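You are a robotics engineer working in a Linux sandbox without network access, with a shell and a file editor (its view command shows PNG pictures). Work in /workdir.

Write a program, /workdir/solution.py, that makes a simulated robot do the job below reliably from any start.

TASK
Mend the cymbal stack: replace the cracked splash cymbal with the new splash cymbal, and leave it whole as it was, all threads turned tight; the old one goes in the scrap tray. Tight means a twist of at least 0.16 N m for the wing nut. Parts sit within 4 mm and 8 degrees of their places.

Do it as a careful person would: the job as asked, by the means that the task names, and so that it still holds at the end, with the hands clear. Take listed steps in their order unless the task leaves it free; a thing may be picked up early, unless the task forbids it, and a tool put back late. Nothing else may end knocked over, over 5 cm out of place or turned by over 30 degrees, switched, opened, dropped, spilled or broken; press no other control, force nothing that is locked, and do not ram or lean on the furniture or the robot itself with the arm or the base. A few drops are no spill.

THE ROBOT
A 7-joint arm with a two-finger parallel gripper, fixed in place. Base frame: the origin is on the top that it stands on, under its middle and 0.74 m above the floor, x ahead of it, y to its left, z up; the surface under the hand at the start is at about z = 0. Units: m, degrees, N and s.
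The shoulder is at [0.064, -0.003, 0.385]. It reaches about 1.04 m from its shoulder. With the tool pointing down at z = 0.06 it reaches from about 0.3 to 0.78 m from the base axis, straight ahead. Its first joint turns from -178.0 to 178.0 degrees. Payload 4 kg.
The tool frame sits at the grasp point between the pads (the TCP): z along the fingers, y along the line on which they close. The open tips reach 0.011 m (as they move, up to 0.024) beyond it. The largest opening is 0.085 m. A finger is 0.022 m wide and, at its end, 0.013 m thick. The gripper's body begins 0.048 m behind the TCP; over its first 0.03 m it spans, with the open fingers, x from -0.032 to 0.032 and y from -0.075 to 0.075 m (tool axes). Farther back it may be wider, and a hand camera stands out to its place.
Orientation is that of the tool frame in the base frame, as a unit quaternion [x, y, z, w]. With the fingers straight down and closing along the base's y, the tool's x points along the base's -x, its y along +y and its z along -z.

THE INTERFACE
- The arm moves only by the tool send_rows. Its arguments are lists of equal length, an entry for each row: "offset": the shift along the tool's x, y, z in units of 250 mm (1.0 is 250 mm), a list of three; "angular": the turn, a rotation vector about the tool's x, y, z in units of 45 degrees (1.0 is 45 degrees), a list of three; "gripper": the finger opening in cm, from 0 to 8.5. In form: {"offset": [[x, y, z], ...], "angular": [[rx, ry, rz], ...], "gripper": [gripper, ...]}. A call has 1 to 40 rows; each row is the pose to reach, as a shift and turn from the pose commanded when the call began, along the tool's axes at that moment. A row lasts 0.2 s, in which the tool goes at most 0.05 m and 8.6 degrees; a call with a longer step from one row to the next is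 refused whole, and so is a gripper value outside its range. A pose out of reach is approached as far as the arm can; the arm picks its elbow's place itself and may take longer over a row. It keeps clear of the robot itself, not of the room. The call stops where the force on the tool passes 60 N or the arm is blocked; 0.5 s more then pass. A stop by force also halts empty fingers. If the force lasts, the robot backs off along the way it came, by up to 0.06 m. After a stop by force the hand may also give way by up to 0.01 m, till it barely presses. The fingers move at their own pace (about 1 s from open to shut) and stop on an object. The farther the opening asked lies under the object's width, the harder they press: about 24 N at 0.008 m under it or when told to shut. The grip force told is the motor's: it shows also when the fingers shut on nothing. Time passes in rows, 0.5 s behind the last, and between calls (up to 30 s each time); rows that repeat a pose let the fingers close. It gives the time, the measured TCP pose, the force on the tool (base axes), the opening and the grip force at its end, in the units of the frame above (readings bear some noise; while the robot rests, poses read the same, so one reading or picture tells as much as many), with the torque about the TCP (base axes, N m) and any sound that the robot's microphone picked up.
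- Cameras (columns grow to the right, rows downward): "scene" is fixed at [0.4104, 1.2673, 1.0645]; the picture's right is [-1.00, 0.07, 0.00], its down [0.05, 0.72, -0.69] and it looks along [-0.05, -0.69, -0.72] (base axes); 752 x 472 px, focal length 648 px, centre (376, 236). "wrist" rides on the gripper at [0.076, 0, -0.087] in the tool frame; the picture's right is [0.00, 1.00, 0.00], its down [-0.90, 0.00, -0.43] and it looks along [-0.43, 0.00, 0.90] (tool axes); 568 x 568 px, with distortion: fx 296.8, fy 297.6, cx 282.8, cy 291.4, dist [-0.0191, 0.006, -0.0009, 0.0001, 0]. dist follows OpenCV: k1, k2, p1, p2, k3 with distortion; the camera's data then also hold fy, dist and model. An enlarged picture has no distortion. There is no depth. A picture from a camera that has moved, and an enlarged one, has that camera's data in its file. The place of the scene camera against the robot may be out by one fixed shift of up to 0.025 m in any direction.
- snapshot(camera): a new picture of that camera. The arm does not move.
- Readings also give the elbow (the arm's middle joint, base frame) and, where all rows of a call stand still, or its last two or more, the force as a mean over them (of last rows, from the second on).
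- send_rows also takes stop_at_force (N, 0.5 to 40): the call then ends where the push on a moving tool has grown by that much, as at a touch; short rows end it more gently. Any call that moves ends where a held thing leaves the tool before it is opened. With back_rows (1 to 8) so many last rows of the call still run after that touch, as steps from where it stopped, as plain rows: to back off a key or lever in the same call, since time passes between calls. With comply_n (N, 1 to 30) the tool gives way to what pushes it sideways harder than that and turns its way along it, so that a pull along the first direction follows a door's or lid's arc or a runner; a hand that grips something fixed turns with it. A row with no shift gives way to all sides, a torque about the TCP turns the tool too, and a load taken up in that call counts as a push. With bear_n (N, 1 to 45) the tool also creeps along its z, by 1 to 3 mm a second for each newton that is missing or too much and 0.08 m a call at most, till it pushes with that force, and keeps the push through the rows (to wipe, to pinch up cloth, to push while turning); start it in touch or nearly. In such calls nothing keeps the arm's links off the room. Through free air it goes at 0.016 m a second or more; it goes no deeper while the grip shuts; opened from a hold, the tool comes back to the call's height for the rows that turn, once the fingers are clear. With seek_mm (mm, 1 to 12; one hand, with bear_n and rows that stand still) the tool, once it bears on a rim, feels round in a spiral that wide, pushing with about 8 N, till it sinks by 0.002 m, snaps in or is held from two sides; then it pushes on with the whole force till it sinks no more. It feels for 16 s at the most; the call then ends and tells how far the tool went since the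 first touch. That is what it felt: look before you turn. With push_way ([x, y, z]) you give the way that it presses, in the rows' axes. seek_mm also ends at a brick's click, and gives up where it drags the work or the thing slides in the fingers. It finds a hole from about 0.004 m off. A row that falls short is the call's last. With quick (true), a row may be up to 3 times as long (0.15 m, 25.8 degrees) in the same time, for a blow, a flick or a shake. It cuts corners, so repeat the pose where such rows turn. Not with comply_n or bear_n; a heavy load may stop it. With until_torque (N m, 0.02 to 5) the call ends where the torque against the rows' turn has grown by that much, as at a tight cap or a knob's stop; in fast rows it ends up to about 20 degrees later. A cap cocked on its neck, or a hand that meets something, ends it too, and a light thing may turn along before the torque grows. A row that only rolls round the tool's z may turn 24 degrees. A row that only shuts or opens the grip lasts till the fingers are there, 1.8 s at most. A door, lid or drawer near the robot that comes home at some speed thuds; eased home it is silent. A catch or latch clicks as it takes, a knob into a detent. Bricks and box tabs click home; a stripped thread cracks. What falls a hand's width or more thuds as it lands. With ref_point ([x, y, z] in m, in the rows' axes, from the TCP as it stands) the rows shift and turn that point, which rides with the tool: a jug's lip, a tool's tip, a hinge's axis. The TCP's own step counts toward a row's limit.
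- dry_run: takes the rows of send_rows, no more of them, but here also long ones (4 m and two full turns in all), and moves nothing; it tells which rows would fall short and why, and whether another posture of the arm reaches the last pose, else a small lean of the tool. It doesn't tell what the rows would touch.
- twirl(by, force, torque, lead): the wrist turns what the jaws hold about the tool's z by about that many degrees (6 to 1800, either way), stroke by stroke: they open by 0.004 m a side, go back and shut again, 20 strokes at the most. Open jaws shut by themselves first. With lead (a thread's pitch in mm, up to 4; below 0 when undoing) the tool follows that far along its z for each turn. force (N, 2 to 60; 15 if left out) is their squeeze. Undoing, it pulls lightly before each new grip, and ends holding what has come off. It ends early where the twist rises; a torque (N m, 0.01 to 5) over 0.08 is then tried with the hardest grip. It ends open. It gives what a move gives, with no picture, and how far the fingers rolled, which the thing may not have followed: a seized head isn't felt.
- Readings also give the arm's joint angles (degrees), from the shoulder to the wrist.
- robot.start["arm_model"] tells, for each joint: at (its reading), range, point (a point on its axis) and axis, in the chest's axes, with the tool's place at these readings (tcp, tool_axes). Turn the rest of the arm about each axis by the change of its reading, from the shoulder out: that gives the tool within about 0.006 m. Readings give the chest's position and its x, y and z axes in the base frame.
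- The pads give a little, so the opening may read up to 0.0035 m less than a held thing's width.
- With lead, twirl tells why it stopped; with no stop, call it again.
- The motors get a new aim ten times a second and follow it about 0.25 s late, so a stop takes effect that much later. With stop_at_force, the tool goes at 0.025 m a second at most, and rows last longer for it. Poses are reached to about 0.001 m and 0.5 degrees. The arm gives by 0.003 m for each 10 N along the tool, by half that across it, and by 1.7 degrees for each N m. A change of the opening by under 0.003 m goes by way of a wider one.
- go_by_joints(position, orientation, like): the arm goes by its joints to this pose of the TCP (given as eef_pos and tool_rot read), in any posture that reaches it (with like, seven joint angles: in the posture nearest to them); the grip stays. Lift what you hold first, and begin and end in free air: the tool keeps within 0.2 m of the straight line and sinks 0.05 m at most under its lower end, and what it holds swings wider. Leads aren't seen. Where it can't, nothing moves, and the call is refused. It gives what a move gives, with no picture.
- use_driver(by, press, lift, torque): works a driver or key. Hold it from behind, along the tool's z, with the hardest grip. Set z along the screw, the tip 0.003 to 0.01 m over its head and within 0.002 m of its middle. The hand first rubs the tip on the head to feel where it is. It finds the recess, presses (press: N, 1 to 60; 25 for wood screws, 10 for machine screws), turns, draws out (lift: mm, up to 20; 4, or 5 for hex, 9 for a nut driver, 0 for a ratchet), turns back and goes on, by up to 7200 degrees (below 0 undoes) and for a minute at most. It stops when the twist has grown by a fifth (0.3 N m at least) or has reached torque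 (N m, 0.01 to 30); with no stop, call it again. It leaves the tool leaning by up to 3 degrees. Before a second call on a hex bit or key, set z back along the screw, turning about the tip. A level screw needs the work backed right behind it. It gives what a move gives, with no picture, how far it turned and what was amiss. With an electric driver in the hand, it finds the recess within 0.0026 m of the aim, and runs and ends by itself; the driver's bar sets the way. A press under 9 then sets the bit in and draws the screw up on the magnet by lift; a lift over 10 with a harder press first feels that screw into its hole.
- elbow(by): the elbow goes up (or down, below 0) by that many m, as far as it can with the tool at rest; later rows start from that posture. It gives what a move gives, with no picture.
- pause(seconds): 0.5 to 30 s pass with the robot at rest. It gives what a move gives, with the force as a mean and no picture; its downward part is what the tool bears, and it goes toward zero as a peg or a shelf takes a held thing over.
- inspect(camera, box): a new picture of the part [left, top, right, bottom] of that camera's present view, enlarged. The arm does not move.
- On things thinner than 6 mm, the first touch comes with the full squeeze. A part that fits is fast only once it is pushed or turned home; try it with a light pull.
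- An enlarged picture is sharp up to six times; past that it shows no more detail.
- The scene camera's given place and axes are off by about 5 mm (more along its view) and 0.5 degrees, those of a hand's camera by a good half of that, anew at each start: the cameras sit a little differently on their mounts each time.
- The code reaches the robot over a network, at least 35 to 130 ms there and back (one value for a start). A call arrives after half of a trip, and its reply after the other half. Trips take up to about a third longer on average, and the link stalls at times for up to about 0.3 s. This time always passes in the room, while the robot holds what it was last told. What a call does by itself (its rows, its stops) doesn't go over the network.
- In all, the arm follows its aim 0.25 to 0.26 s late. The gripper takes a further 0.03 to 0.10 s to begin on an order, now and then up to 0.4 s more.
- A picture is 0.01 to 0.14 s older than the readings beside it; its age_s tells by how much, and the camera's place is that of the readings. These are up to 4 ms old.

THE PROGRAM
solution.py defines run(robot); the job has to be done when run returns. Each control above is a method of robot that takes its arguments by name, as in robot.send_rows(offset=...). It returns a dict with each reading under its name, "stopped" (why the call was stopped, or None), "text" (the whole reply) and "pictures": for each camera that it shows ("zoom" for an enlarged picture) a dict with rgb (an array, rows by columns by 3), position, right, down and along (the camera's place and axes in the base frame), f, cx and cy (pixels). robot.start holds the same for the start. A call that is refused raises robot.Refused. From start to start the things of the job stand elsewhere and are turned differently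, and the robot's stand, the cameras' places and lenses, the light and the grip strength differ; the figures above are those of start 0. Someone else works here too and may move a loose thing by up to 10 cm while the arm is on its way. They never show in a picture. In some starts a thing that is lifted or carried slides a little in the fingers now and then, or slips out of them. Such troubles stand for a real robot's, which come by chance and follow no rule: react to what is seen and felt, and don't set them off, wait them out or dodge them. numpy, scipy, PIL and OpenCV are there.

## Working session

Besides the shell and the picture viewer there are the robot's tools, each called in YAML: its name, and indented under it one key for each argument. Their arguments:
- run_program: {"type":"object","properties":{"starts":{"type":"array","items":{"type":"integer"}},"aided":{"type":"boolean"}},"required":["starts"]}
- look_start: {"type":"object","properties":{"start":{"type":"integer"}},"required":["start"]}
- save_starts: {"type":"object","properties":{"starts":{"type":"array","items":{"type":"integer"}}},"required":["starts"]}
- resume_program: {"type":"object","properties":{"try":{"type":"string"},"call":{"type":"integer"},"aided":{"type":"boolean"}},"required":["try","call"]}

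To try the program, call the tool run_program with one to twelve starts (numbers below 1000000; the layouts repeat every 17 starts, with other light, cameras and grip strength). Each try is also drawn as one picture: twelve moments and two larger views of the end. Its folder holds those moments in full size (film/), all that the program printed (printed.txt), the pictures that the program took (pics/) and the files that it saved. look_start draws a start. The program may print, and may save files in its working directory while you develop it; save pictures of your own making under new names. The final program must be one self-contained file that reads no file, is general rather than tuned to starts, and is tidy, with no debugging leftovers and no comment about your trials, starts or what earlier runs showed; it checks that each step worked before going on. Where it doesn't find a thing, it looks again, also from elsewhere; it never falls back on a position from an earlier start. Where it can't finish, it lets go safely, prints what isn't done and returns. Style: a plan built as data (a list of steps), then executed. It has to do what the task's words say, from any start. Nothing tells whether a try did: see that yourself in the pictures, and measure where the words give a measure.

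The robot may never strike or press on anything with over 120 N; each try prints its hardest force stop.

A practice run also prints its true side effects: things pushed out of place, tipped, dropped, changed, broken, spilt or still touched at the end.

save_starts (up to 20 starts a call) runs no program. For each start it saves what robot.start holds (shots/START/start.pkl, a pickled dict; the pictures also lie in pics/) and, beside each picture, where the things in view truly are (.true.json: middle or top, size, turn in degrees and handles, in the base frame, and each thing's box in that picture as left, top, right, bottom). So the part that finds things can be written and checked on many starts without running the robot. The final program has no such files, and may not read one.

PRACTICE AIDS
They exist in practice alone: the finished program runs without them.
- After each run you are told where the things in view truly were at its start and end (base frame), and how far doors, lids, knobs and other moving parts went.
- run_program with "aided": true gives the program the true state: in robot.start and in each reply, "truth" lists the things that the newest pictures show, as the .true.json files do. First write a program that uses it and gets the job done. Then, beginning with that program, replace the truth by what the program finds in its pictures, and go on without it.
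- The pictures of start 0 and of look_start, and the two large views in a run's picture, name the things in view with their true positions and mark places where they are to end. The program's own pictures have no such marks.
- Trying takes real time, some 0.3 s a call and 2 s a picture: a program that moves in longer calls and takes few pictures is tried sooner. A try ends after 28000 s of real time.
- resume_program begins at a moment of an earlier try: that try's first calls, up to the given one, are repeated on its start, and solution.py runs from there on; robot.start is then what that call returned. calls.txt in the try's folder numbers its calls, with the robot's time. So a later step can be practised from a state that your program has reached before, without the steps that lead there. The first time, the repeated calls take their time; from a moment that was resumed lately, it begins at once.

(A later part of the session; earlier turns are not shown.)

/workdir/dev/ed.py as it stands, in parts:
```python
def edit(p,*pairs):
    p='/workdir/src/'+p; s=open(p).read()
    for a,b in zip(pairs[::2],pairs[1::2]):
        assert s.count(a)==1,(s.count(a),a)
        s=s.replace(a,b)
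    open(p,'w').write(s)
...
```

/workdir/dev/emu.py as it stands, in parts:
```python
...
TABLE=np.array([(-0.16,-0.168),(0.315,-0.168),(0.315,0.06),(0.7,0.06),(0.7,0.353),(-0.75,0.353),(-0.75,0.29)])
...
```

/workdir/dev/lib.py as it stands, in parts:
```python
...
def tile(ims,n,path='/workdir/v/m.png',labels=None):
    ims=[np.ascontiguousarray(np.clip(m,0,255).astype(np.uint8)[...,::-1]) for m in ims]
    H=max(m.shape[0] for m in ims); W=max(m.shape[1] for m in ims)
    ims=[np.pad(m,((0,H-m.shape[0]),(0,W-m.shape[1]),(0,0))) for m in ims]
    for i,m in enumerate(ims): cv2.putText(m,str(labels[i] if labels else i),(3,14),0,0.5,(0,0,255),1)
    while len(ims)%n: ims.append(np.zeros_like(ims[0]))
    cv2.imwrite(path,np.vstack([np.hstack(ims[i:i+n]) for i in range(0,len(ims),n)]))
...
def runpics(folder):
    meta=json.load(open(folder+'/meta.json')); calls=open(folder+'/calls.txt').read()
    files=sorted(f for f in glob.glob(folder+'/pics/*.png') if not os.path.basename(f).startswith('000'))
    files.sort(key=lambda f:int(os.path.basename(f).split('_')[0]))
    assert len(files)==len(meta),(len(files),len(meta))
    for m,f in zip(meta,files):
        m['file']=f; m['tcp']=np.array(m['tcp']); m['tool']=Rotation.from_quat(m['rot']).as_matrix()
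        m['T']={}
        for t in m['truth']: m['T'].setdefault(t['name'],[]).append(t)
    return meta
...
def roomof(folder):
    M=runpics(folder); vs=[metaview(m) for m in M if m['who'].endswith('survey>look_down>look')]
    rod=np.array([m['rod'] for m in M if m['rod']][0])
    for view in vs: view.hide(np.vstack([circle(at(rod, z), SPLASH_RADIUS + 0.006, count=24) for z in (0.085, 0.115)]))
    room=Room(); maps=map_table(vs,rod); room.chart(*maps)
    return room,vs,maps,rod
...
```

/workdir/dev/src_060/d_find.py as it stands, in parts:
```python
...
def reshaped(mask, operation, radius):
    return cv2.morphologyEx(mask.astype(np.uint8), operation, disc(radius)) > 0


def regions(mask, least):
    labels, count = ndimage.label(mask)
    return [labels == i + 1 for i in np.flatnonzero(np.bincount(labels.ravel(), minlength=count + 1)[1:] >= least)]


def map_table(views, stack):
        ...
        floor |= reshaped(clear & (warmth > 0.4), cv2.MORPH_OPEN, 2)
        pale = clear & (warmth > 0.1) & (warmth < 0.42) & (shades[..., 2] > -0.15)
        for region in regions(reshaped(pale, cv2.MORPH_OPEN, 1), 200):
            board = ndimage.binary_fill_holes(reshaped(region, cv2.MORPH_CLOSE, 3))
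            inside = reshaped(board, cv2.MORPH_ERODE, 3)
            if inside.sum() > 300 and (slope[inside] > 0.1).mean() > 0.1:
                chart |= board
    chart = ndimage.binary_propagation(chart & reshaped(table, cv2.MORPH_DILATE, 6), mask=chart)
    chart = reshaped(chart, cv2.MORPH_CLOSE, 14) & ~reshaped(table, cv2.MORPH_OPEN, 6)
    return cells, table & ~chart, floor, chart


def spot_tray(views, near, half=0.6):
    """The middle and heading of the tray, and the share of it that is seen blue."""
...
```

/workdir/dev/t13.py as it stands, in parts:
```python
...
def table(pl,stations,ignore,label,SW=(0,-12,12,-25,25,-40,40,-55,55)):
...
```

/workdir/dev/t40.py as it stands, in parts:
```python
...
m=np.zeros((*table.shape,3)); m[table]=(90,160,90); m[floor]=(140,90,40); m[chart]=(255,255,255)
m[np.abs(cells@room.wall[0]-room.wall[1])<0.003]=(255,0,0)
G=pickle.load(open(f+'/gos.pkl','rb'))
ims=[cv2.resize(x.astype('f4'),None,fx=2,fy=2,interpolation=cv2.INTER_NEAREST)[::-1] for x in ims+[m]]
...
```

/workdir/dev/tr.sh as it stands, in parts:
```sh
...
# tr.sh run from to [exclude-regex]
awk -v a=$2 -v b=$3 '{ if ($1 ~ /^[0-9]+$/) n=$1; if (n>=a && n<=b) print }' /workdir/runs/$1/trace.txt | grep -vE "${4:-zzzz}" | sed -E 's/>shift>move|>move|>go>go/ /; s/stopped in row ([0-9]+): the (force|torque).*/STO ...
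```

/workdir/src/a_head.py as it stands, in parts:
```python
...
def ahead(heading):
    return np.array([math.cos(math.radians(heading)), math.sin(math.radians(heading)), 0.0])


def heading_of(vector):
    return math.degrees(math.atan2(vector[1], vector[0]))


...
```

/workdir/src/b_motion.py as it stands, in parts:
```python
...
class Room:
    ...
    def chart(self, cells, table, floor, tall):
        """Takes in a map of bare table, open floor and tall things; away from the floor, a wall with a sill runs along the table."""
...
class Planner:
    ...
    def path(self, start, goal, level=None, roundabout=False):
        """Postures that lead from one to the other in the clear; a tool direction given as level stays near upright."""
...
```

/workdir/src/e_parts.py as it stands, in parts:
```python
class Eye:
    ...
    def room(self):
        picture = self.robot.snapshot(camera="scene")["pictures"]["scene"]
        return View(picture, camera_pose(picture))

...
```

run_program:
  starts: [113,114,115,116,117,118,119,120,121,122,123,129]
  aided: true

```text
start 113: the program ran to its end; ended at 737 s after 365 calls; force stops 0; side effects: none; picture: runs/062_start113/film.png
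truly, at the start (base frame, m): cymbal stand middle [0.318, -0.361, 0.075], turned 135.0 degrees; new splash cymbal middle [0.184, -0.219, 0.074], turned 137.0 degrees; cymbal felt middle [0.318, -0.361, 0.115], turned 135.0 degrees; cup chime middle [0.318, -0.361, 0.131], turned 135.0 degrees; cymbal felt middle [0.318, -0.361, 0.129], turned 135.0 degrees; wing nut middle [0.318, -0.361, 0.147], turned 135.0 degrees; cracked splash cymbal middle [0.318, -0.361, 0.101], turned 135.0 degrees; scrap tray top [0.41, -0.632, 0.004], turned 140.0 degrees; cymbal holder middle [0.184, -0.219, 0.046], turned 137.0 degrees; cymbal leaflet middle [-0.012, -0.347, 0.133], turned 141.0 degrees
truly, at the end (base frame, m): cymbal stand middle [0.318, -0.361, 0.075], turned 135.0 degrees; new splash cymbal middle [0.318, -0.36, 0.101], turned 162.0 degrees; cymbal felt middle [0.318, -0.361, 0.115], turned 74.0 degrees; cup chime middle [0.319, -0.361, 0.131], turned 138.0 degrees; cymbal felt middle [0.318, -0.361, 0.129], turned 139.0 degrees; wing nut middle [0.318, -0.361, 0.147], turned -123.0 degrees; cracked splash cymbal middle [0.413, -0.645, 0.013], turned 170.0 degrees; scrap tray top [0.41, -0.632, 0.004], turned 140.0 degrees; cymbal holder middle [0.184, -0.219, 0.046], turned 137.0 degrees; cymbal leaflet middle [-0.012, -0.347, 0.133], turned 141.0 degrees; scrap tray middle [0.41, -0.632, 0.013], turned 140.0 degrees
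take off the middle felt: the middle felt did not come down on the table
put the cracked splash in the scrap tray: the cracked splash may no longer be where it was
Done.

start 114: the program ran to its end; ended at 741 s after 392 calls; force stops 0; side effects: none; picture: runs/062_start114/film.png
truly, at the start (base frame, m): cymbal stand middle [0.396, 0.353, 0.075], turned -135.0 degrees; new splash cymbal middle [0.255, 0.2, 0.074], turned -112.0 degrees; cymbal felt middle [0.396, 0.353, 0.115], turned -135.0 degrees; cup chime middle [0.396, 0.353, 0.131], turned -135.0 degrees; cymbal felt middle [0.396, 0.353, 0.129], turned -135.0 degrees; wing nut middle [0.396, 0.353, 0.147], turned -135.0 degrees; cracked splash cymbal middle [0.396, 0.353, 0.101], turned -135.0 degrees; scrap tray top [0.664, 0.452, 0.004], turned -128.0 degrees; cymbal leaflet middle [0.387, -0.017, 0.133], turned -132.0 degrees; cymbal holder middle [0.255, 0.2, 0.046], turned -112.0 degrees
truly, at the end (base frame, m): cymbal stand middle [0.396, 0.353, 0.075], turned -135.0 degrees; new splash cymbal middle [0.396, 0.353, 0.101], turned -53.0 degrees; cymbal felt middle [0.396, 0.354, 0.115], turned -150.0 degrees; cup chime middle [0.396, 0.353, 0.131], turned -124.0 degrees; cymbal felt middle [0.397, 0.353, 0.129], turned -124.0 degrees; wing nut middle [0.396, 0.353, 0.147], turned -74.0 degrees; cracked splash cymbal middle [0.678, 0.448, 0.013], turned -115.0 degrees; scrap tray top [0.664, 0.452, 0.004], turned -128.0 degrees; cymbal holder middle [0.255, 0.2, 0.046], turned -112.0 degrees; scrap tray middle [0.664, 0.452, 0.013], turned -128.0 degrees; cymbal leaflet middle [0.387, -0.017, 0.133], turned -132.0 degrees
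set the wing nut on the rod: the fingers missed the wing nut
Done.

start 115: the program ran to its end; ended at 711 s after 382 calls; force stops 0; side effects: none; picture: runs/062_start115/film.png
truly, at the start (base frame, m): cymbal stand middle [0.361, 0.389, 0.075], turned -135.0 degrees; new splash cymbal middle [0.223, 0.189, 0.074], turned -136.0 degrees; cup chime middle [0.361, 0.389, 0.131], turned -135.0 degrees; cymbal felt middle [0.361, 0.389, 0.129], turned -135.0 degrees; wing nut middle [0.361, 0.389, 0.147], turned -135.0 degrees; cracked splash cymbal middle [0.361, 0.389, 0.101], turned -135.0 degrees; scrap tray top [0.631, 0.503, 0.004], turned -144.0 degrees
truly, at the end (base frame, m): cymbal stand middle [0.361, 0.389, 0.075], turned -135.0 degrees; new splash cymbal middle [0.361, 0.389, 0.101], turned -101.0 degrees; cup chime middle [0.36, 0.388, 0.131], turned -143.0 degrees; cymbal felt middle [0.361, 0.388, 0.129], turned -143.0 degrees; wing nut middle [0.361, 0.389, 0.147], turned -77.0 degrees; cracked splash cymbal middle [0.646, 0.504, 0.013], turned -116.0 degrees; scrap tray top [0.631, 0.503, 0.004], turned -144.0 degrees; cymbal holder middle [0.223, 0.188, 0.046], turned -136.0 degrees; scrap tray middle [0.631, 0.503, 0.013], turned -144.0 degrees
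Done.

start 116: the program ran to its end; ended at 672 s after 342 calls; force stops 0; side effects: none; picture: runs/062_start116/film.png
truly, at the start (base frame, m): cymbal stand middle [0.325, 0.353, 0.075], turned -135.0 degrees; new splash cymbal middle [0.218, 0.183, 0.074], turned -136.0 degrees; cymbal felt middle [0.325, 0.354, 0.115], turned -135.0 degrees; cup chime middle [0.325, 0.353, 0.131], turned -135.0 degrees; cymbal felt middle [0.325, 0.353, 0.129], turned -135.0 degrees; wing nut middle [0.325, 0.353, 0.147], turned -135.0 degrees; cracked splash cymbal middle [0.325, 0.354, 0.101], turned -135.0 degrees; scrap tray top [0.604, 0.42, 0.004], turned -133.0 degrees; cymbal holder middle [0.218, 0.183, 0.046], turned -136.0 degrees
truly, at the end (base frame, m): cymbal stand middle [0.325, 0.353, 0.075], turned -135.0 degrees; new splash cymbal middle [0.325, 0.354, 0.101], turned -105.0 degrees; cymbal felt middle [0.325, 0.354, 0.115], turned 103.0 degrees; cup chime middle [0.324, 0.353, 0.131], turned -136.0 degrees; cymbal felt middle [0.325, 0.353, 0.129], turned -136.0 degrees; wing nut middle [0.325, 0.353, 0.147], turned -79.0 degrees; cracked splash cymbal middle [0.626, 0.412, 0.013], turned -118.0 degrees; scrap tray top [0.604, 0.42, 0.004], turned -133.0 degrees; cymbal holder middle [0.218, 0.183, 0.046], turned -136.0 degrees; scrap tray middle [0.604, 0.42, 0.013], turned -133.0 degrees
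put the new splash on the rod: the new splash may no longer be where it was
Done.

start 117: the program ran to its end; ended at 700 s after 348 calls; force stops 0; side effects: none; picture: runs/062_start117/film.png
truly, at the start (base frame, m): cymbal stand middle [0.361, 0.318, 0.075], turned -135.0 degrees; new splash cymbal middle [0.213, 0.187, 0.074], turned -115.0 degrees; cup chime middle [0.361, 0.318, 0.131], turned -135.0 degrees; cymbal felt middle [0.361, 0.318, 0.129], turned -135.0 degrees; wing nut middle [0.361, 0.318, 0.147], turned -135.0 degrees; cracked splash cymbal middle [0.361, 0.318, 0.101], turned -135.0 degrees; scrap tray top [0.622, 0.406, 0.004], turned -135.0 degrees; cymbal holder middle [0.213, 0.187, 0.046], turned -115.0 degrees; cymbal leaflet middle [0.373, -0.018, 0.133], turned -136.0 degrees
truly, at the end (base frame, m): cymbal stand middle [0.361, 0.318, 0.075], turned -135.0 degrees; new splash cymbal middle [0.361, 0.317, 0.101], turned -92.0 degrees; cup chime middle [0.361, 0.319, 0.131], turned -153.0 degrees; cymbal felt middle [0.362, 0.318, 0.129], turned -153.0 degrees; wing nut middle [0.361, 0.318, 0.147], turned -90.0 degrees; cracked splash cymbal middle [0.634, 0.394, 0.013], turned -149.0 degrees; scrap tray top [0.622, 0.406, 0.004], turned -135.0 degrees; cymbal holder middle [0.213, 0.187, 0.046], turned -115.0 degrees; scrap tray middle [0.622, 0.406, 0.013], turned -135.0 degrees; cymbal leaflet middle [0.373, -0.018, 0.133], turned -136.0 degrees
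put the new splash on the rod: the new splash may no longer be where it was
Done.

start 118: the program ran to its end; ended at 665 s after 338 calls; force stops 0; side effects: none; picture: runs/062_start118/film.png
truly, at the start (base frame, m): cymbal stand middle [0.361, 0.318, 0.075], turned -135.0 degrees; new splash cymbal middle [0.245, 0.161, 0.074], turned -152.0 degrees; cymbal felt middle [0.361, 0.318, 0.115], turned -135.0 degrees; cup chime middle [0.361, 0.318, 0.131], turned -135.0 degrees; cymbal felt middle [0.361, 0.318, 0.129], turned -135.0 degrees; wing nut middle [0.361, 0.318, 0.147], turned -135.0 degrees; cracked splash cymbal middle [0.361, 0.318, 0.101], turned -135.0 degrees; scrap tray top [0.614, 0.414, 0.004], turned -131.0 degrees; scrap tray middle [0.614, 0.414, 0.013], turned -131.0 degrees; cymbal holder middle [0.245, 0.161, 0.046], turned -152.0 degrees
truly, at the end (base frame, m): cymbal stand middle [0.361, 0.318, 0.075], turned -135.0 degrees; new splash cymbal middle [0.361, 0.318, 0.101], turned -115.0 degrees; cymbal felt middle [0.361, 0.318, 0.115], turned -121.0 degrees; cup chime middle [0.36, 0.318, 0.131], turned -138.0 degrees; cymbal felt middle [0.361, 0.317, 0.129], turned -138.0 degrees; wing nut middle [0.361, 0.318, 0.147], turned -96.0 degrees; cracked splash cymbal middle [0.624, 0.405, 0.013], turned -148.0 degrees; scrap tray top [0.614, 0.414, 0.004], turned -131.0 degrees; cymbal holder middle [0.245, 0.161, 0.046], turned -152.0 degrees; scrap tray middle [0.614, 0.414, 0.013], turned -131.0 degrees
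Done.

start 119: the program ran to its end; ended at 669 s after 338 calls; force stops 0; side effects: none; picture: runs/062_start119/film.png
truly, at the start (base frame, m): cymbal stand middle [0.361, 0.389, 0.075], turned -135.0 degrees; new splash cymbal middle [0.248, 0.198, 0.074], turned -150.0 degrees; cup chime middle [0.361, 0.389, 0.131], turned -135.0 degrees; cymbal felt middle [0.361, 0.389, 0.129], turned -135.0 degrees; wing nut middle [0.361, 0.389, 0.147], turned -135.0 degrees; cracked splash cymbal middle [0.361, 0.389, 0.101], turned -135.0 degrees; scrap tray top [0.601, 0.491, 0.004], turned -138.0 degrees; cymbal holder middle [0.248, 0.198, 0.046], turned -150.0 degrees
truly, at the end (base frame, m): cymbal stand middle [0.361, 0.389, 0.075], turned -135.0 degrees; new splash cymbal middle [0.361, 0.388, 0.101], turned -116.0 degrees; cup chime middle [0.36, 0.389, 0.131], turned -138.0 degrees; cymbal felt middle [0.361, 0.389, 0.129], turned -136.0 degrees; wing nut middle [0.361, 0.389, 0.147], turned -101.0 degrees; cracked splash cymbal middle [0.611, 0.488, 0.013], turned -125.0 degrees; scrap tray top [0.601, 0.491, 0.004], turned -138.0 degrees; cymbal holder middle [0.248, 0.198, 0.046], turned -150.0 degrees; scrap tray middle [0.601, 0.491, 0.013], turned -138.0 degrees
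Done.

start 120: the program ran to its end; ended at 728 s after 399 calls; force stops 0; side effects: none; picture: runs/062_start120/film.png
truly, at the start (base frame, m): cymbal stand middle [0.389, -0.36, 0.075], turned 135.0 degrees; new splash cymbal middle [0.251, -0.172, 0.074], turned 130.0 degrees; cup chime middle [0.389, -0.361, 0.131], turned 135.0 degrees; cymbal felt middle [0.389, -0.361, 0.129], turned 135.0 degrees; wing nut middle [0.389, -0.36, 0.147], turned 135.0 degrees; cracked splash cymbal middle [0.389, -0.36, 0.101], turned 135.0 degrees; scrap tray top [0.488, -0.587, 0.004], turned 135.0 degrees; cymbal holder middle [0.251, -0.172, 0.046], turned 130.0 degrees; cymbal leaflet middle [0.018, -0.349, 0.133], turned 133.0 degrees; scrap tray middle [0.488, -0.587, 0.013], turned 135.0 degrees
truly, at the end (base frame, m): cymbal stand middle [0.389, -0.36, 0.075], turned 135.0 degrees; new splash cymbal middle [0.389, -0.36, 0.101], turned 164.0 degrees; cup chime middle [0.39, -0.36, 0.131], turned 178.0 degrees; cymbal felt middle [0.389, -0.361, 0.129], turned 177.0 degrees; wing nut middle [0.389, -0.36, 0.147], turned 117.0 degrees; cracked splash cymbal middle [0.49, -0.602, 0.013], turned 153.0 degrees; scrap tray top [0.488, -0.587, 0.004], turned 135.0 degrees; cymbal holder middle [0.251, -0.172, 0.046], turned 130.0 degrees; scrap tray middle [0.488, -0.587, 0.013], turned 135.0 degrees
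Done.

start 121: the program ran to its end; ended at 704 s after 370 calls; force stops 0; side effects: none; picture: runs/062_start121/film.png
truly, at the start (base frame, m): cymbal stand middle [0.361, 0.389, 0.075], turned -135.0 degrees; new splash cymbal middle [0.221, 0.231, 0.074], turned -126.0 degrees; cup chime middle [0.361, 0.389, 0.131], turned -135.0 degrees; cymbal felt middle [0.361, 0.389, 0.129], turned -135.0 degrees; wing nut middle [0.361, 0.389, 0.147], turned -135.0 degrees; cracked splash cymbal middle [0.361, 0.389, 0.101], turned -135.0 degrees; scrap tray top [0.633, 0.469, 0.004], turned -138.0 degrees; cymbal holder middle [0.221, 0.231, 0.046], turned -126.0 degrees
truly, at the end (base frame, m): cymbal stand middle [0.361, 0.389, 0.075], turned -135.0 degrees; new splash cymbal middle [0.361, 0.388, 0.101], turned -89.0 degrees; cup chime middle [0.36, 0.389, 0.131], turned -135.0 degrees; cymbal felt middle [0.361, 0.388, 0.129], turned -136.0 degrees; wing nut middle [0.361, 0.389, 0.147], turned -63.0 degrees; cracked splash cymbal middle [0.648, 0.469, 0.013], turned -127.0 degrees; scrap tray top [0.633, 0.469, 0.004], turned -138.0 degrees; cymbal holder middle [0.221, 0.231, 0.046], turned -126.0 degrees; cymbal leaflet middle [0.365, 0.054, 0.133], turned -137.0 degrees; scrap tray middle [0.633, 0.469, 0.013], turned -138.0 degrees
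Done.

start 122: the program ran to its end; ended at 661 s after 329 calls; force stops 0; side effects: none; picture: runs/062_start122/film.png
truly, at the start (base frame, m): cymbal stand middle [0.361, 0.389, 0.075], turned -135.0 degrees; new splash cymbal middle [0.265, 0.222, 0.074], turned -124.0 degrees; cymbal felt middle [0.361, 0.389, 0.115], turned -135.0 degrees; cup chime middle [0.361, 0.389, 0.131], turned -135.0 degrees; cymbal felt middle [0.361, 0.389, 0.129], turned -135.0 degrees; wing nut middle [0.361, 0.389, 0.147], turned -135.0 degrees; cracked splash cymbal middle [0.361, 0.389, 0.101], turned -135.0 degrees; scrap tray top [0.632, 0.5, 0.004], turned -145.0 degrees; cymbal holder middle [0.265, 0.222, 0.046], turned -124.0 degrees; cymbal leaflet middle [0.353, 0.014, 0.133], turned -135.0 degrees; scrap tray middle [0.632, 0.5, 0.013], turned -145.0 degrees
truly, at the end (base frame, m): cymbal stand middle [0.361, 0.389, 0.075], turned -135.0 degrees; new splash cymbal middle [0.36, 0.389, 0.101], turned -87.0 degrees; cymbal felt middle [0.36, 0.389, 0.115], turned 44.0 degrees; cup chime middle [0.36, 0.39, 0.131], turned -136.0 degrees; cymbal felt middle [0.361, 0.389, 0.129], turned -136.0 degrees; wing nut middle [0.361, 0.389, 0.147], turned -98.0 degrees; cracked splash cymbal middle [0.646, 0.499, 0.013], turned -127.0 degrees; scrap tray top [0.632, 0.5, 0.004], turned -145.0 degrees; cymbal holder middle [0.265, 0.222, 0.046], turned -124.0 degrees; scrap tray middle [0.632, 0.5, 0.013], turned -145.0 degrees
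Done.

start 123: the program ran to its end; ended at 679 s after 333 calls; force stops 0; side effects: none; picture: runs/062_start123/film.png
truly, at the start (base frame, m): cymbal stand middle [0.361, 0.389, 0.075], turned -135.0 degrees; new splash cymbal middle [0.185, 0.302, 0.074], turned -139.0 degrees; cup chime middle [0.361, 0.389, 0.131], turned -135.0 degrees; cymbal felt middle [0.361, 0.389, 0.129], turned -135.0 degrees; wing nut middle [0.361, 0.389, 0.147], turned -135.0 degrees; cracked splash cymbal middle [0.361, 0.389, 0.101], turned -135.0 degrees; scrap tray top [0.631, 0.48, 0.004], turned -135.0 degrees; cymbal holder middle [0.185, 0.302, 0.046], turned -139.0 degrees; cymbal leaflet middle [0.373, 0.043, 0.133], turned -131.0 degrees
truly, at the end (base frame, m): cymbal stand middle [0.361, 0.389, 0.075], turned -135.0 degrees; new splash cymbal middle [0.361, 0.389, 0.101], turned -115.0 degrees; cup chime middle [0.36, 0.388, 0.131], turned -141.0 degrees; cymbal felt middle [0.361, 0.388, 0.129], turned -140.0 degrees; wing nut middle [0.361, 0.389, 0.147], turned -159.0 degrees; cracked splash cymbal middle [0.647, 0.478, 0.013], turned -115.0 degrees; scrap tray top [0.631, 0.48, 0.004], turned -135.0 degrees; cymbal holder middle [0.185, 0.302, 0.046], turned -139.0 degrees; scrap tray middle [0.631, 0.48, 0.013], turned -135.0 degrees; cymbal leaflet middle [0.373, 0.043, 0.133], turned -131.0 degrees
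Done.

start 129: the program ran to its end; ended at 655 s after 333 calls; force stops 0; side effects: none; picture: runs/062_start129/film.png
truly, at the start (base frame, m): cymbal stand middle [0.12, 0.47, 0.075], turned 90.0 degrees; new splash cymbal middle [0.124, 0.703, 0.074], turned 74.0 degrees; cup chime middle [0.12, 0.47, 0.131], turned 90.0 degrees; cymbal felt middle [0.12, 0.47, 0.129], turned 90.0 degrees; wing nut middle [0.12, 0.47, 0.147], turned 90.0 degrees; cracked splash cymbal middle [0.12, 0.47, 0.101], turned 90.0 degrees; scrap tray top [0.03, 0.24, 0.004], turned 90.0 degrees
truly, at the end (base frame, m): cymbal stand middle [0.12, 0.47, 0.075], turned 90.0 degrees; new splash cymbal middle [0.12, 0.47, 0.101], turned 76.0 degrees; cup chime middle [0.12, 0.47, 0.131], turned 108.0 degrees; cymbal felt middle [0.119, 0.47, 0.129], turned 107.0 degrees; wing nut middle [0.12, 0.47, 0.147], turned -161.0 degrees; cracked splash cymbal middle [0.025, 0.248, 0.013], turned 146.0 degrees; scrap tray top [0.03, 0.24, 0.004], turned 90.0 degrees; scrap tray middle [0.03, 0.24, 0.013], turned 90.0 degrees; cymbal holder middle [0.124, 0.703, 0.046], turned 74.0 degrees; cymbal leaflet middle [-0.105, 0.768, 0.133], turned 97.0 degrees
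put the cracked splash in the scrap tray: the scrap tray is no longer where it was
Done.
```

```bash
cd /workdir && for s in 113 114 116 129; do echo "== $s"; for n in $(grep -n TROUBLE runs/062_start$s/trace.txt | cut -d: -f1); do sed -n "$((n-8)),$((n+4))p" runs/062_start$s/trace.txt | sed -E 's/>shift>move|>move|>go>go/ /; s/stopped in row ([0-9]+): the (force|torque).*/STOP\1/; s/, /,/g; s/attempt>//' | cut -c1-190; echo; done; done; python3 dev/sum.py 'runs/062*' | cut -c1-200
```

```text
== 113
132 297 park  [192.5,-636.5,84.9] h105 F[-0.2,-0.2,-0.1] T0.01 g36.3/22 q[-77,65,3,57,-3,58,-85] dq3 
   go cost 2.2 of 400 cpu 1.4
133 299 park>sink  [192.5,-637.1,78.6] h105 F[-0.7,-1.3,0.7] T0.02 g36.3/22 STOP2
134 300 park>sink  [192.9,-636.4,78.3] h105 F[-0.5,0.2,0.7] T0.0 g36.3/22 STOP3
135 301 park>sink  [192.7,-635.9,78.7] h105 F[0.3,0.6,1.2] T-0.07 g36.3/22 STOP3
136 302 park>sink  [192.4,-636.0,78.7] h105 F[-0.4,0.7,1.9] T-0.07 g36.3/22 STOP3
137 304 park>sink  [192.2,-636.0,78.7] h105 F[0.5,1.0,1.5] T-0.04 g36.3/23 STOP2
138 304 park>lift  [193.2,-635.7,95.4] h105 F[0.8,-0.2,-0.2] T0.03 g36.3/22 
   TROUBLE ('the middle felt did not come down on the table',)
139 310 park  [317.5,-510.9,85.6] h60 F[0.0,0.7,-0.5] T0.02 g36.3/22 q[-62,56,2,79,-2,45,-145] dq2 
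   go cost 5.6 of 360 cpu 1.1
140 312 park>sink  [316.9,-509.8,39.9] h60 F[0.7,-0.4,0.0] T0.0 g36.3/22 
141 315 park>sink  [317.6,-510.9,25.3] h60 F[-0.4,0.0,1.3] T-0.03 g36.3/22 STOP11

149 330 take_dish>confirm>look [377.6,-260.7,142.8] h59 F[-0.1,0.0,0.3] T0.01 g21.6/0 PIC11 new[184,-219,74]/0 felt[318,-511,6]/0 chime[494,-434,10]/0 felt[493,-435,8]/0 nut[244,-536,12]/0 c
150 332 take_dish>confirm>look_down  [377.7,-260.8,220.5] h61 F[0.5,-0.3,1.1] T0.01 g21.6/0 q[3,73,3,94,59,98,-77] dq2 
151 334 take_dish>confirm>look_down  [300.2,-280.6,214.9] h145 F[-0.1,0.0,-0.5] T0.02 g21.6/0 q[-24,49,2,92,29,81,-103] dq1 
152 336 take_dish>confirm>look_down  [356.2,-358.3,318.7] h90 F[-0.4,0.2,0.0] T0.02 g21.6/0 q[-49,25,3,90,-2,64,-128] dq3 
   go cost 0.2 of 60 cpu 0.1
153 336 take_dish>confirm>look_down>look [356.2,-358.3,318.7] h90 F[-0.4,0.2,0.0] T0.02 g21.6/0 PIC12 new[184,-219,74]/0 felt[318,-511,6]/0 chime[494,-434,10]/0 felt[493,-435,8]/0 nut[244,-5
   spot r76 [319.0,-359.8,107.5] 0.93 0.0
   spot r76 [318.0,-360.8,107.5] 0.94 0.0
   TROUBLE ('the cracked splash may no longer be where it was',)
154 338 take_dish  [356.0,-358.6,318.6] h90 F[0.3,-0.2,-0.1] T0.01 g21.6/0 
155 341 take_dish  [309.6,-290.1,221.0] h144 F[-0.5,0.0,-0.3] T0.01 g21.6/0 q[-26,50,1,88,29,84,-101] dq1 
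156 343 take_dish  [387.8,-267.7,219.6] h56 F[-0.9,-0.2,0.5] T-0.04 g21.6/0 q[-2,74,0,86,58,104,-73] dq0 
157 345 take_dish  [387.6,-267.3,143.0] h54 F[-0.1,-0.6,-0.1] T-0.02 g21.6/0 q[-2,84,1,78,57,102,-75] dq1 

== 114
247 504 take_knob  [570.4,278.7,102.4] h-24 F[-0.0,-0.1,0.0] T0.01 g36.1/0 
248 504 take_knob>confirm>look [570.4,278.7,102.4] h-24 F[-0.0,-0.1,0.0] T0.01 g36.1/0 PIC28 new[395,353,101]/0 felt[396,354,115]/0 chime[396,353,131]/0 felt[397,353,129]/0 nut[571,278,12]/0
249 506 take_knob  [570.3,276.9,56.5] h-24 F[-0.3,-0.1,0.1] T-0.01 g36.1/0 
250 509 take_knob  [570.2,278.1,26.8] h-24 F[-0.2,0.6,0.5] T0.02 g36.1/0 
251 509 take_knob>settle  [571.0,277.9,26.8] h-24 F[-0.7,-0.8,0.8] T-0.02 g36.1/0 
252 511 take_knob>shut_on>grip  [571.0,277.9,26.7] h-24 F[-0.1,-0.1,0.1] T0.04 g0.0/19 
253 513 take_knob>shut_on>grip  [571.0,277.9,26.6] h-24 F[-0.0,0.1,-0.0] T0.0 g62.0/0 
254 514 take_knob>shut_on  [570.2,276.5,77.7] h-24 F[0.1,0.5,-0.1] T-0.02 g62.0/0 
   TROUBLE ('the fingers missed the wing nut',)
255 516 take_knob>locate>look_down  [554.7,250.4,252.7] h-24 F[-0.9,0.6,0.1] T0.0 g62.0/0 q[27,41,0,76,0,63,40] dq0 
   go cost 0.1 of 60 cpu 0.1
256 516 take_knob>locate>look_down>look [554.7,250.4,252.7] h-24 F[-0.9,0.6,0.1] T0.0 g62.0/0 PIC29 new[395,353,101]/0 felt[396,354,115]/0 chime[396,353,131]/0 felt[397,353,129]/0 nut[577,21
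   spot r11 [572.1,273.9,0.0] 0.05 12.0

== 116
   go cost 0.3 of 60 cpu 0.1
159 345 take_dish>locate>look_down>look [250.9,197.6,337.5] h110 F[0.4,0.6,-0.5] T0.0 g30.1/0 PIC14 felt[325,353,101]/0 new[218,183,74]/0 felt[176,353,6]/0 chime[421,530,10]/0 felt[423,530,8
   spot r76 [218.3,181.7,80.5] 0.95 0.0
160 346 take_dish  [250.7,197.9,337.4] h110 F[-0.1,0.2,-0.3] T-0.01 g22.1/0 
161 351 take_dish  [214.4,250.2,236.3] h123 F[-0.6,-0.8,-0.2] T0.0 g22.1/0 q[65,41,-9,98,17,83,123] dq1 
162 354 take_dish  [153.4,277.8,115.1] h124 F[-0.6,-0.7,0.5] T0.0 g22.1/0 q[92,81,-10,76,32,105,93] dq1 
   go cost 2.3 of 408 cpu 1.9
163 354 take_dish>confirm>look [153.4,277.8,115.1] h124 F[-0.6,-0.7,0.5] T0.0 g22.1/0 PIC15 new[218,183,74]/0 felt[176,353,6]/0 chime[421,530,10]/0 felt[423,530,8]/0 nut[500,278,12]/0 cracke
   TROUBLE ('the new splash may no longer be where it was',)
164 356 take_dish>locate>look_down  [187.2,269.3,184.9] h132 F[0.3,-0.8,0.0] T-0.01 g22.1/0 q[53,58,-34,90,26,90,113] dq1 
165 359 take_dish>locate>look_down  [229.6,251.2,292.0] h122 F[0.6,1.0,-1.0] T0.0 g22.1/0 q[14,34,-57,104,19,75,133] dq0 
166 361 take_dish>locate>look_down  [248.3,203.0,337.8] h124 F[1.0,0.5,0.1] T0.02 g22.1/0 q[-26,10,-81,118,12,61,153] dq1 
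   go cost 0.5 of 60 cpu 0.1

== 129
149 307 take_dish>settle  [213.6,424.0,100.3] h156 F[-0.3,-0.6,-0.3] T0.02 g21.8/0 
150 310 take_dish  [184.5,438.5,99.7] h155 F[0.4,0.2,0.5] T0.0 g21.8/0 
151 312 take_dish [184.6,437.8,103.9] h156 F[-0.3,0.2,-0.3] T0.0 g2.4/36 
152 314 take_dish>lift  [185.0,437.2,181.9] h155 F[-1.0,-0.4,-1.7] T0.04 g2.4/36 
153 322 scrap  [185.0,436.9,220.1] h155 F[0.5,1.2,-0.4] T0.0 g2.4/37 q[33,74,-5,88,-62,97,72] dq1 
154 324 scrap  [178.2,353.1,140.5] h30 F[0.1,1.0,-1.6] T0.03 g2.4/36 q[48,80,-11,58,-16,110,67] dq0 
   go cost 9.9 of 368 cpu 4.0
155 324 scrap>look [178.2,353.1,140.5] h30 F[0.1,1.0,-1.6] T0.03 g2.4/36 PIC12 new[124,703,74]/0 felt[-29,395,6]/0 chime[229,294,10]/0 felt[228,294,8]/0 nut[-55,470,12]/0 cracked[121,320,115
   TROUBLE ('the scrap tray is no longer where it was',)
156 332 scrap  [172.0,348.1,140.7] h30 F[-0.5,0.5,-1.4] T-0.01 g2.4/36 q[48,79,-11,60,-16,108,67] dq0 
   go cost 9.3 of 376 cpu 4.1
157 332 scrap>look [172.0,348.1,140.7] h30 F[-0.5,0.5,-1.4] T-0.01 g2.4/36 PIC13 new[124,703,74]/0 felt[-29,395,6]/0 chime[229,294,10]/0 felt[228,294,8]/0 nut[-55,470,12]/0 cracked[115,315,1
158 336 scrap>lay  [111.0,307.8,81.6] h30 F[0.3,-0.1,-2.1] T0.0 g2.4/36 
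```

```bash
cd /workdir && cat > dev/t51.py <<'EOF'
from lib import *
out=[]
for run in sorted(glob.glob('/workdir/runs/0[456]*')):
    try: M=json.load(open(run+'/meta.json')); g=pickle.load(open(run+'/gos.pkl','rb'))[-1]
    except Exception: continue
    if not M[0]['who'].endswith('room') or g['wall'] is None: continue
    st=[t for m in M for t in m.get('truth',[]) if t['name']=='cymbal stand']
    if not st: continue
    st=st[0]; n,d=g['wall']; u=ahead(st['yaw'])[:2]; w=ahead(st['yaw']+90)[:2]; c=np.array(st['centre'][:2])
    v=(d-(c-0.1*u)@n)/(w@n)
    out.append('%s:%.0f/%.0f'%(os.path.basename(run).replace('_start','_'),v*1000-353,(heading_of(n)-st['yaw']-90+180)%360-180))
print(' '.join(out))
EOF
cd dev && python3 t51.py; cat t40.py; python3 t40.py 062_start113 | head -3
```

```text
046_75:1/0 046_76:3/0 046_77:-9/0 046_78:2/0 046_79:-4/0 046_80:-1/0 046_81:4/0 046_82:-0/0 046_83:-1/0 046_84:0/-1 046_85:-3/0 046_86:-1/0 055_87:-2/0 055_88:-3/0 055_89:5/-1 055_90:-5/0 055_91:-5/0 055_92:9/0 055_93:-9/0 055_94:1/-1 055_95:-1/-1 055_96:2/0 055_97:1/0 055_98:-3/0 060_100:7/-1 060_101:2/0 060_102:2/-1 060_103:-4/0 060_104:-0/0 060_105:-4/-1 060_106:-5/-1 060_107:-0/0 060_109:-1/0 060_110:-2/-1 060_112:-1/0 060_99:-3/0 062_113:140/1 062_114:-2/0 062_115:2/0 062_116:4/0 062_117:3/0 062_118:9/-3 062_119:-8/0 062_120:1/0 062_121:4/0 062_122:2/0 062_123:-1/-1 062_129:-4/0
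import sys; sys.path.insert(0,'/workdir/dev')
from lib import *
f='/workdir/runs/'+sys.argv[1]
room,vs,maps,rod=roomof(f)
cells,table,floor,chart=maps
ims=[v.overhead(cells,0.0)[0]*v.overhead(cells,0.0)[1][...,None] for v in vs]
m=np.zeros((*table.shape,3)); m[table]=(90,160,90); m[floor]=(140,90,40); m[chart]=(255,255,255)
m[np.abs(cells@room.wall[0]-room.wall[1])<0.003]=(255,0,0)
G=pickle.load(open(f+'/gos.pkl','rb'))
ims=[cv2.resize(x.astype('f4'),None,fx=2,fy=2,interpolation=cv2.INTER_NEAREST)[::-1] for x in ims+[m]]
tile(ims,2)
for i,g in enumerate(G): print(i,g['n'],len(g['stations']),list(g['things']))
0 2 10 []
1 4 5 ['stack']
2 6 6 ['stack', 'new splash', 'holder']
```

View /workdir/v/m.png

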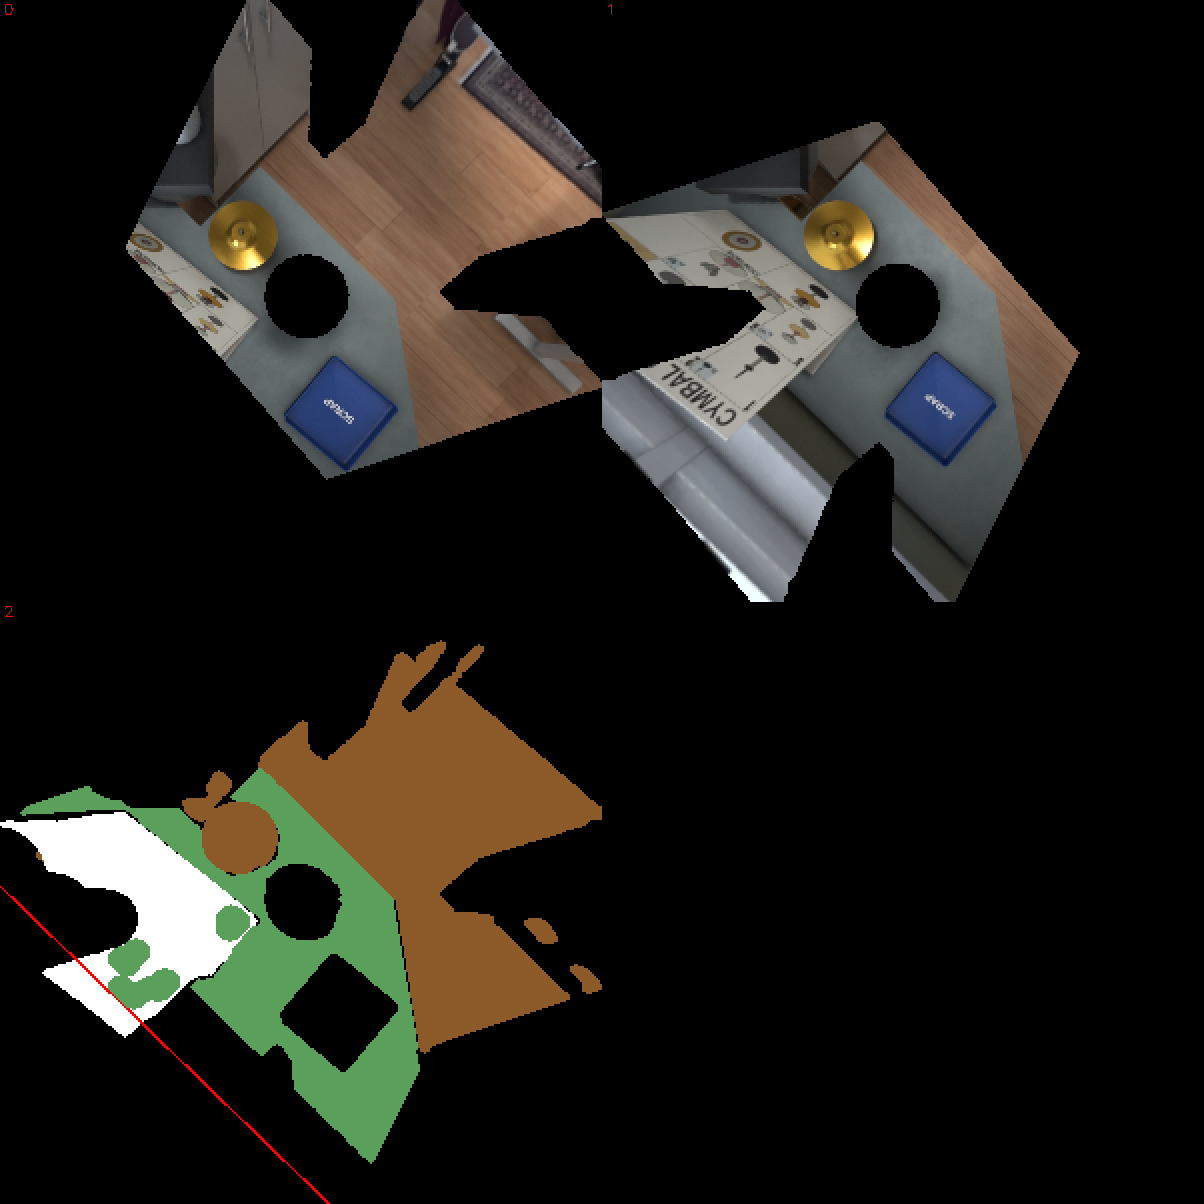

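```bash
cd /workdir && cat > dev/t52.py <<'EOF'
from lib import *
from emu import TABLE
cv2.setNumThreads(1)
runs=[r for r in sorted(glob.glob('/workdir/runs/0[3456]*')) if os.path.exists(r+'/meta.json')]
out=[]; ims=[]; labs=[]
for run in runs:
    try:
        M=runpics(run)
        if not M[0]['who'].endswith('room'): continue
        st=[t for m in M for t in m['truth'] if t['name']=='cymbal stand'][0]
        room,vs,(cells,table,floor,chart),rod=roomof(run)
    except Exception as e: continue
    n,d=room.wall; u=ahead(st['yaw'])[:2]; w=ahead(st['yaw']+90)[:2]; c=np.array(st['centre'][:2])
    v=(d-(c-0.1*u)@n)/(w@n); U,V=(cells-c)@u,(cells-c)@w
    lf=[t for m in M for t in m['truth'] if 'leaflet' in t['name']]
    a=b=-1
    if lf:
        lf=lf[0]; d=cells-lf['centre'][:2]; foot=(np.abs(d@ahead(lf['yaw'])[:2])<0.2)&(np.abs(d@ahead(lf['yaw']+90)[:2])<0.088)&(U<0.3)
        a=(foot&table).sum(); b=room.tall_distance[foot].max()*1000
    off=(table&((V>0.37)|(V<-0.185))).sum()
    bad=abs(v-0.353)>0.01 or a>20 or b>15 or off>5
    out.append(('%s w%.0f onchart%d gap%.0f off%d area%.2f'%(os.path.basename(run).replace('_start','_'),v*1000-353,a,b,off,table.sum()*25e-6),bad))
    if bad:
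        m=np.zeros((*table.shape,3)); m[table]=(90,160,90); m[floor]=(140,90,40); m[chart]=(255,255,255); m[np.abs(cells@room.wall[0]-room.wall[1])<0.003]=(255,0,0); ims.append(m[::-1]); labs.append(out[-1][0][:8])
print(len(out),'runs; least area',min(float(o.split('area')[1]) for o,_ in out)); print('\n'.join(o for o,b in out if b))
if ims: tile(ims[:12],4,labels=labs)
EOF
cd dev && python3 t52.py; cat > /tmp/e.py <<'EOF'
import sys; sys.path.insert(0,'/workdir/dev')
from ed import *
edit('d_find.py','''    chart = reshaped(chart, cv2.MORPH_CLOSE, 14) & ~reshaped(table, cv2.MORPH_OPEN, 6)
''','''    chart = reshaped(chart, cv2.MORPH_CLOSE, 14)
    for region in regions(reshaped(table, cv2.MORPH_OPEN, 6), 1):
        if chart[region].mean() < 0.6:
            chart &= ~region
''')
EOF
python3 /tmp/e.py; python3 t52.py
```

```text
50 runs; least area 0.2
032_63 w0 onchart0 gap40 off0 area0.28
032_71 w-2 onchart0 gap18 off0 area0.25
046_75 w1 onchart0 gap45 off0 area0.26
046_76 w3 onchart0 gap21 off0 area0.25
046_78 w2 onchart0 gap38 off0 area0.21
046_80 w-1 onchart0 gap25 off0 area0.26
046_81 w4 onchart0 gap18 off0 area0.25
046_82 w-0 onchart0 gap18 off0 area0.24
046_85 w-3 onchart0 gap34 off0 area0.25
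046_86 w-1 onchart0 gap21 off0 area0.25
055_88 w-3 onchart0 gap21 off0 area0.25
055_90 w-5 onchart0 gap35 off0 area0.25
055_91 w-5 onchart0 gap27 off0 area0.26
055_92 w9 onchart0 gap27 off0 area0.26
055_97 w1 onchart0 gap30 off0 area0.28
055_98 w-3 onchart0 gap16 off0 area0.25
060_100 w7 onchart0 gap30 off2 area0.27
060_106 w-5 onchart0 gap18 off0 area0.27
060_107 w-0 onchart0 gap35 off0 area0.25
060_109 w-1 onchart0 gap34 off0 area0.25
060_99 w-3 onchart0 gap27 off0 area0.23
062_113 w140 onchart230 gap40 off638 area0.26
062_115 w2 onchart0 gap27 off0 area0.25
062_116 w4 onchart0 gap21 off0 area0.24
062_117 w3 onchart0 gap20 off12 area0.27
062_118 w9 onchart0 gap30 off7 area0.28
062_119 w-8 onchart0 gap25 off0 area0.23
062_120 w1 onchart0 gap18 off0 area0.25
062_123 w-1 onchart0 gap27 off0 area0.26
50 runs; least area 0.2
032_63 w0 onchart0 gap40 off0 area0.28
032_71 w-2 onchart0 gap18 off0 area0.25
046_75 w1 onchart0 gap45 off0 area0.26
046_76 w3 onchart0 gap21 off0 area0.25
046_78 w2 onchart0 gap38 off0 area0.21
046_80 w-1 onchart0 gap25 off0 area0.26
046_81 w4 onchart0 gap18 off0 area0.25
046_82 w-0 onchart0 gap18 off0 area0.24
046_85 w-3 onchart0 gap34 off0 area0.25
046_86 w-1 onchart0 gap21 off0 area0.25
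055_88 w-3 onchart0 gap21 off0 area0.25
055_90 w-5 onchart0 gap35 off0 area0.25
055_91 w-5 onchart0 gap27 off0 area0.26
055_92 w9 onchart0 gap27 off0 area0.26
055_97 w1 onchart0 gap30 off0 area0.28
055_98 w-3 onchart0 gap16 off0 area0.25
060_100 w7 onchart0 gap30 off2 area0.27
060_106 w-5 onchart0 gap18 off0 area0.27
060_107 w-0 onchart0 gap35 off0 area0.25
060_109 w-1 onchart0 gap34 off0 area0.25
060_99 w-3 onchart0 gap27 off0 area0.23
062_113 w-8 onchart0 gap18 off0 area0.24
062_115 w2 onchart0 gap27 off0 area0.25
062_116 w4 onchart0 gap21 off0 area0.24
062_117 w3 onchart0 gap20 off12 area0.27
062_118 w9 onchart0 gap30 off7 area0.28
062_119 w-8 onchart0 gap25 off0 area0.23
062_120 w1 onchart0 gap18 off0 area0.25
062_123 w-1 onchart0 gap27 off0 area0.26
```

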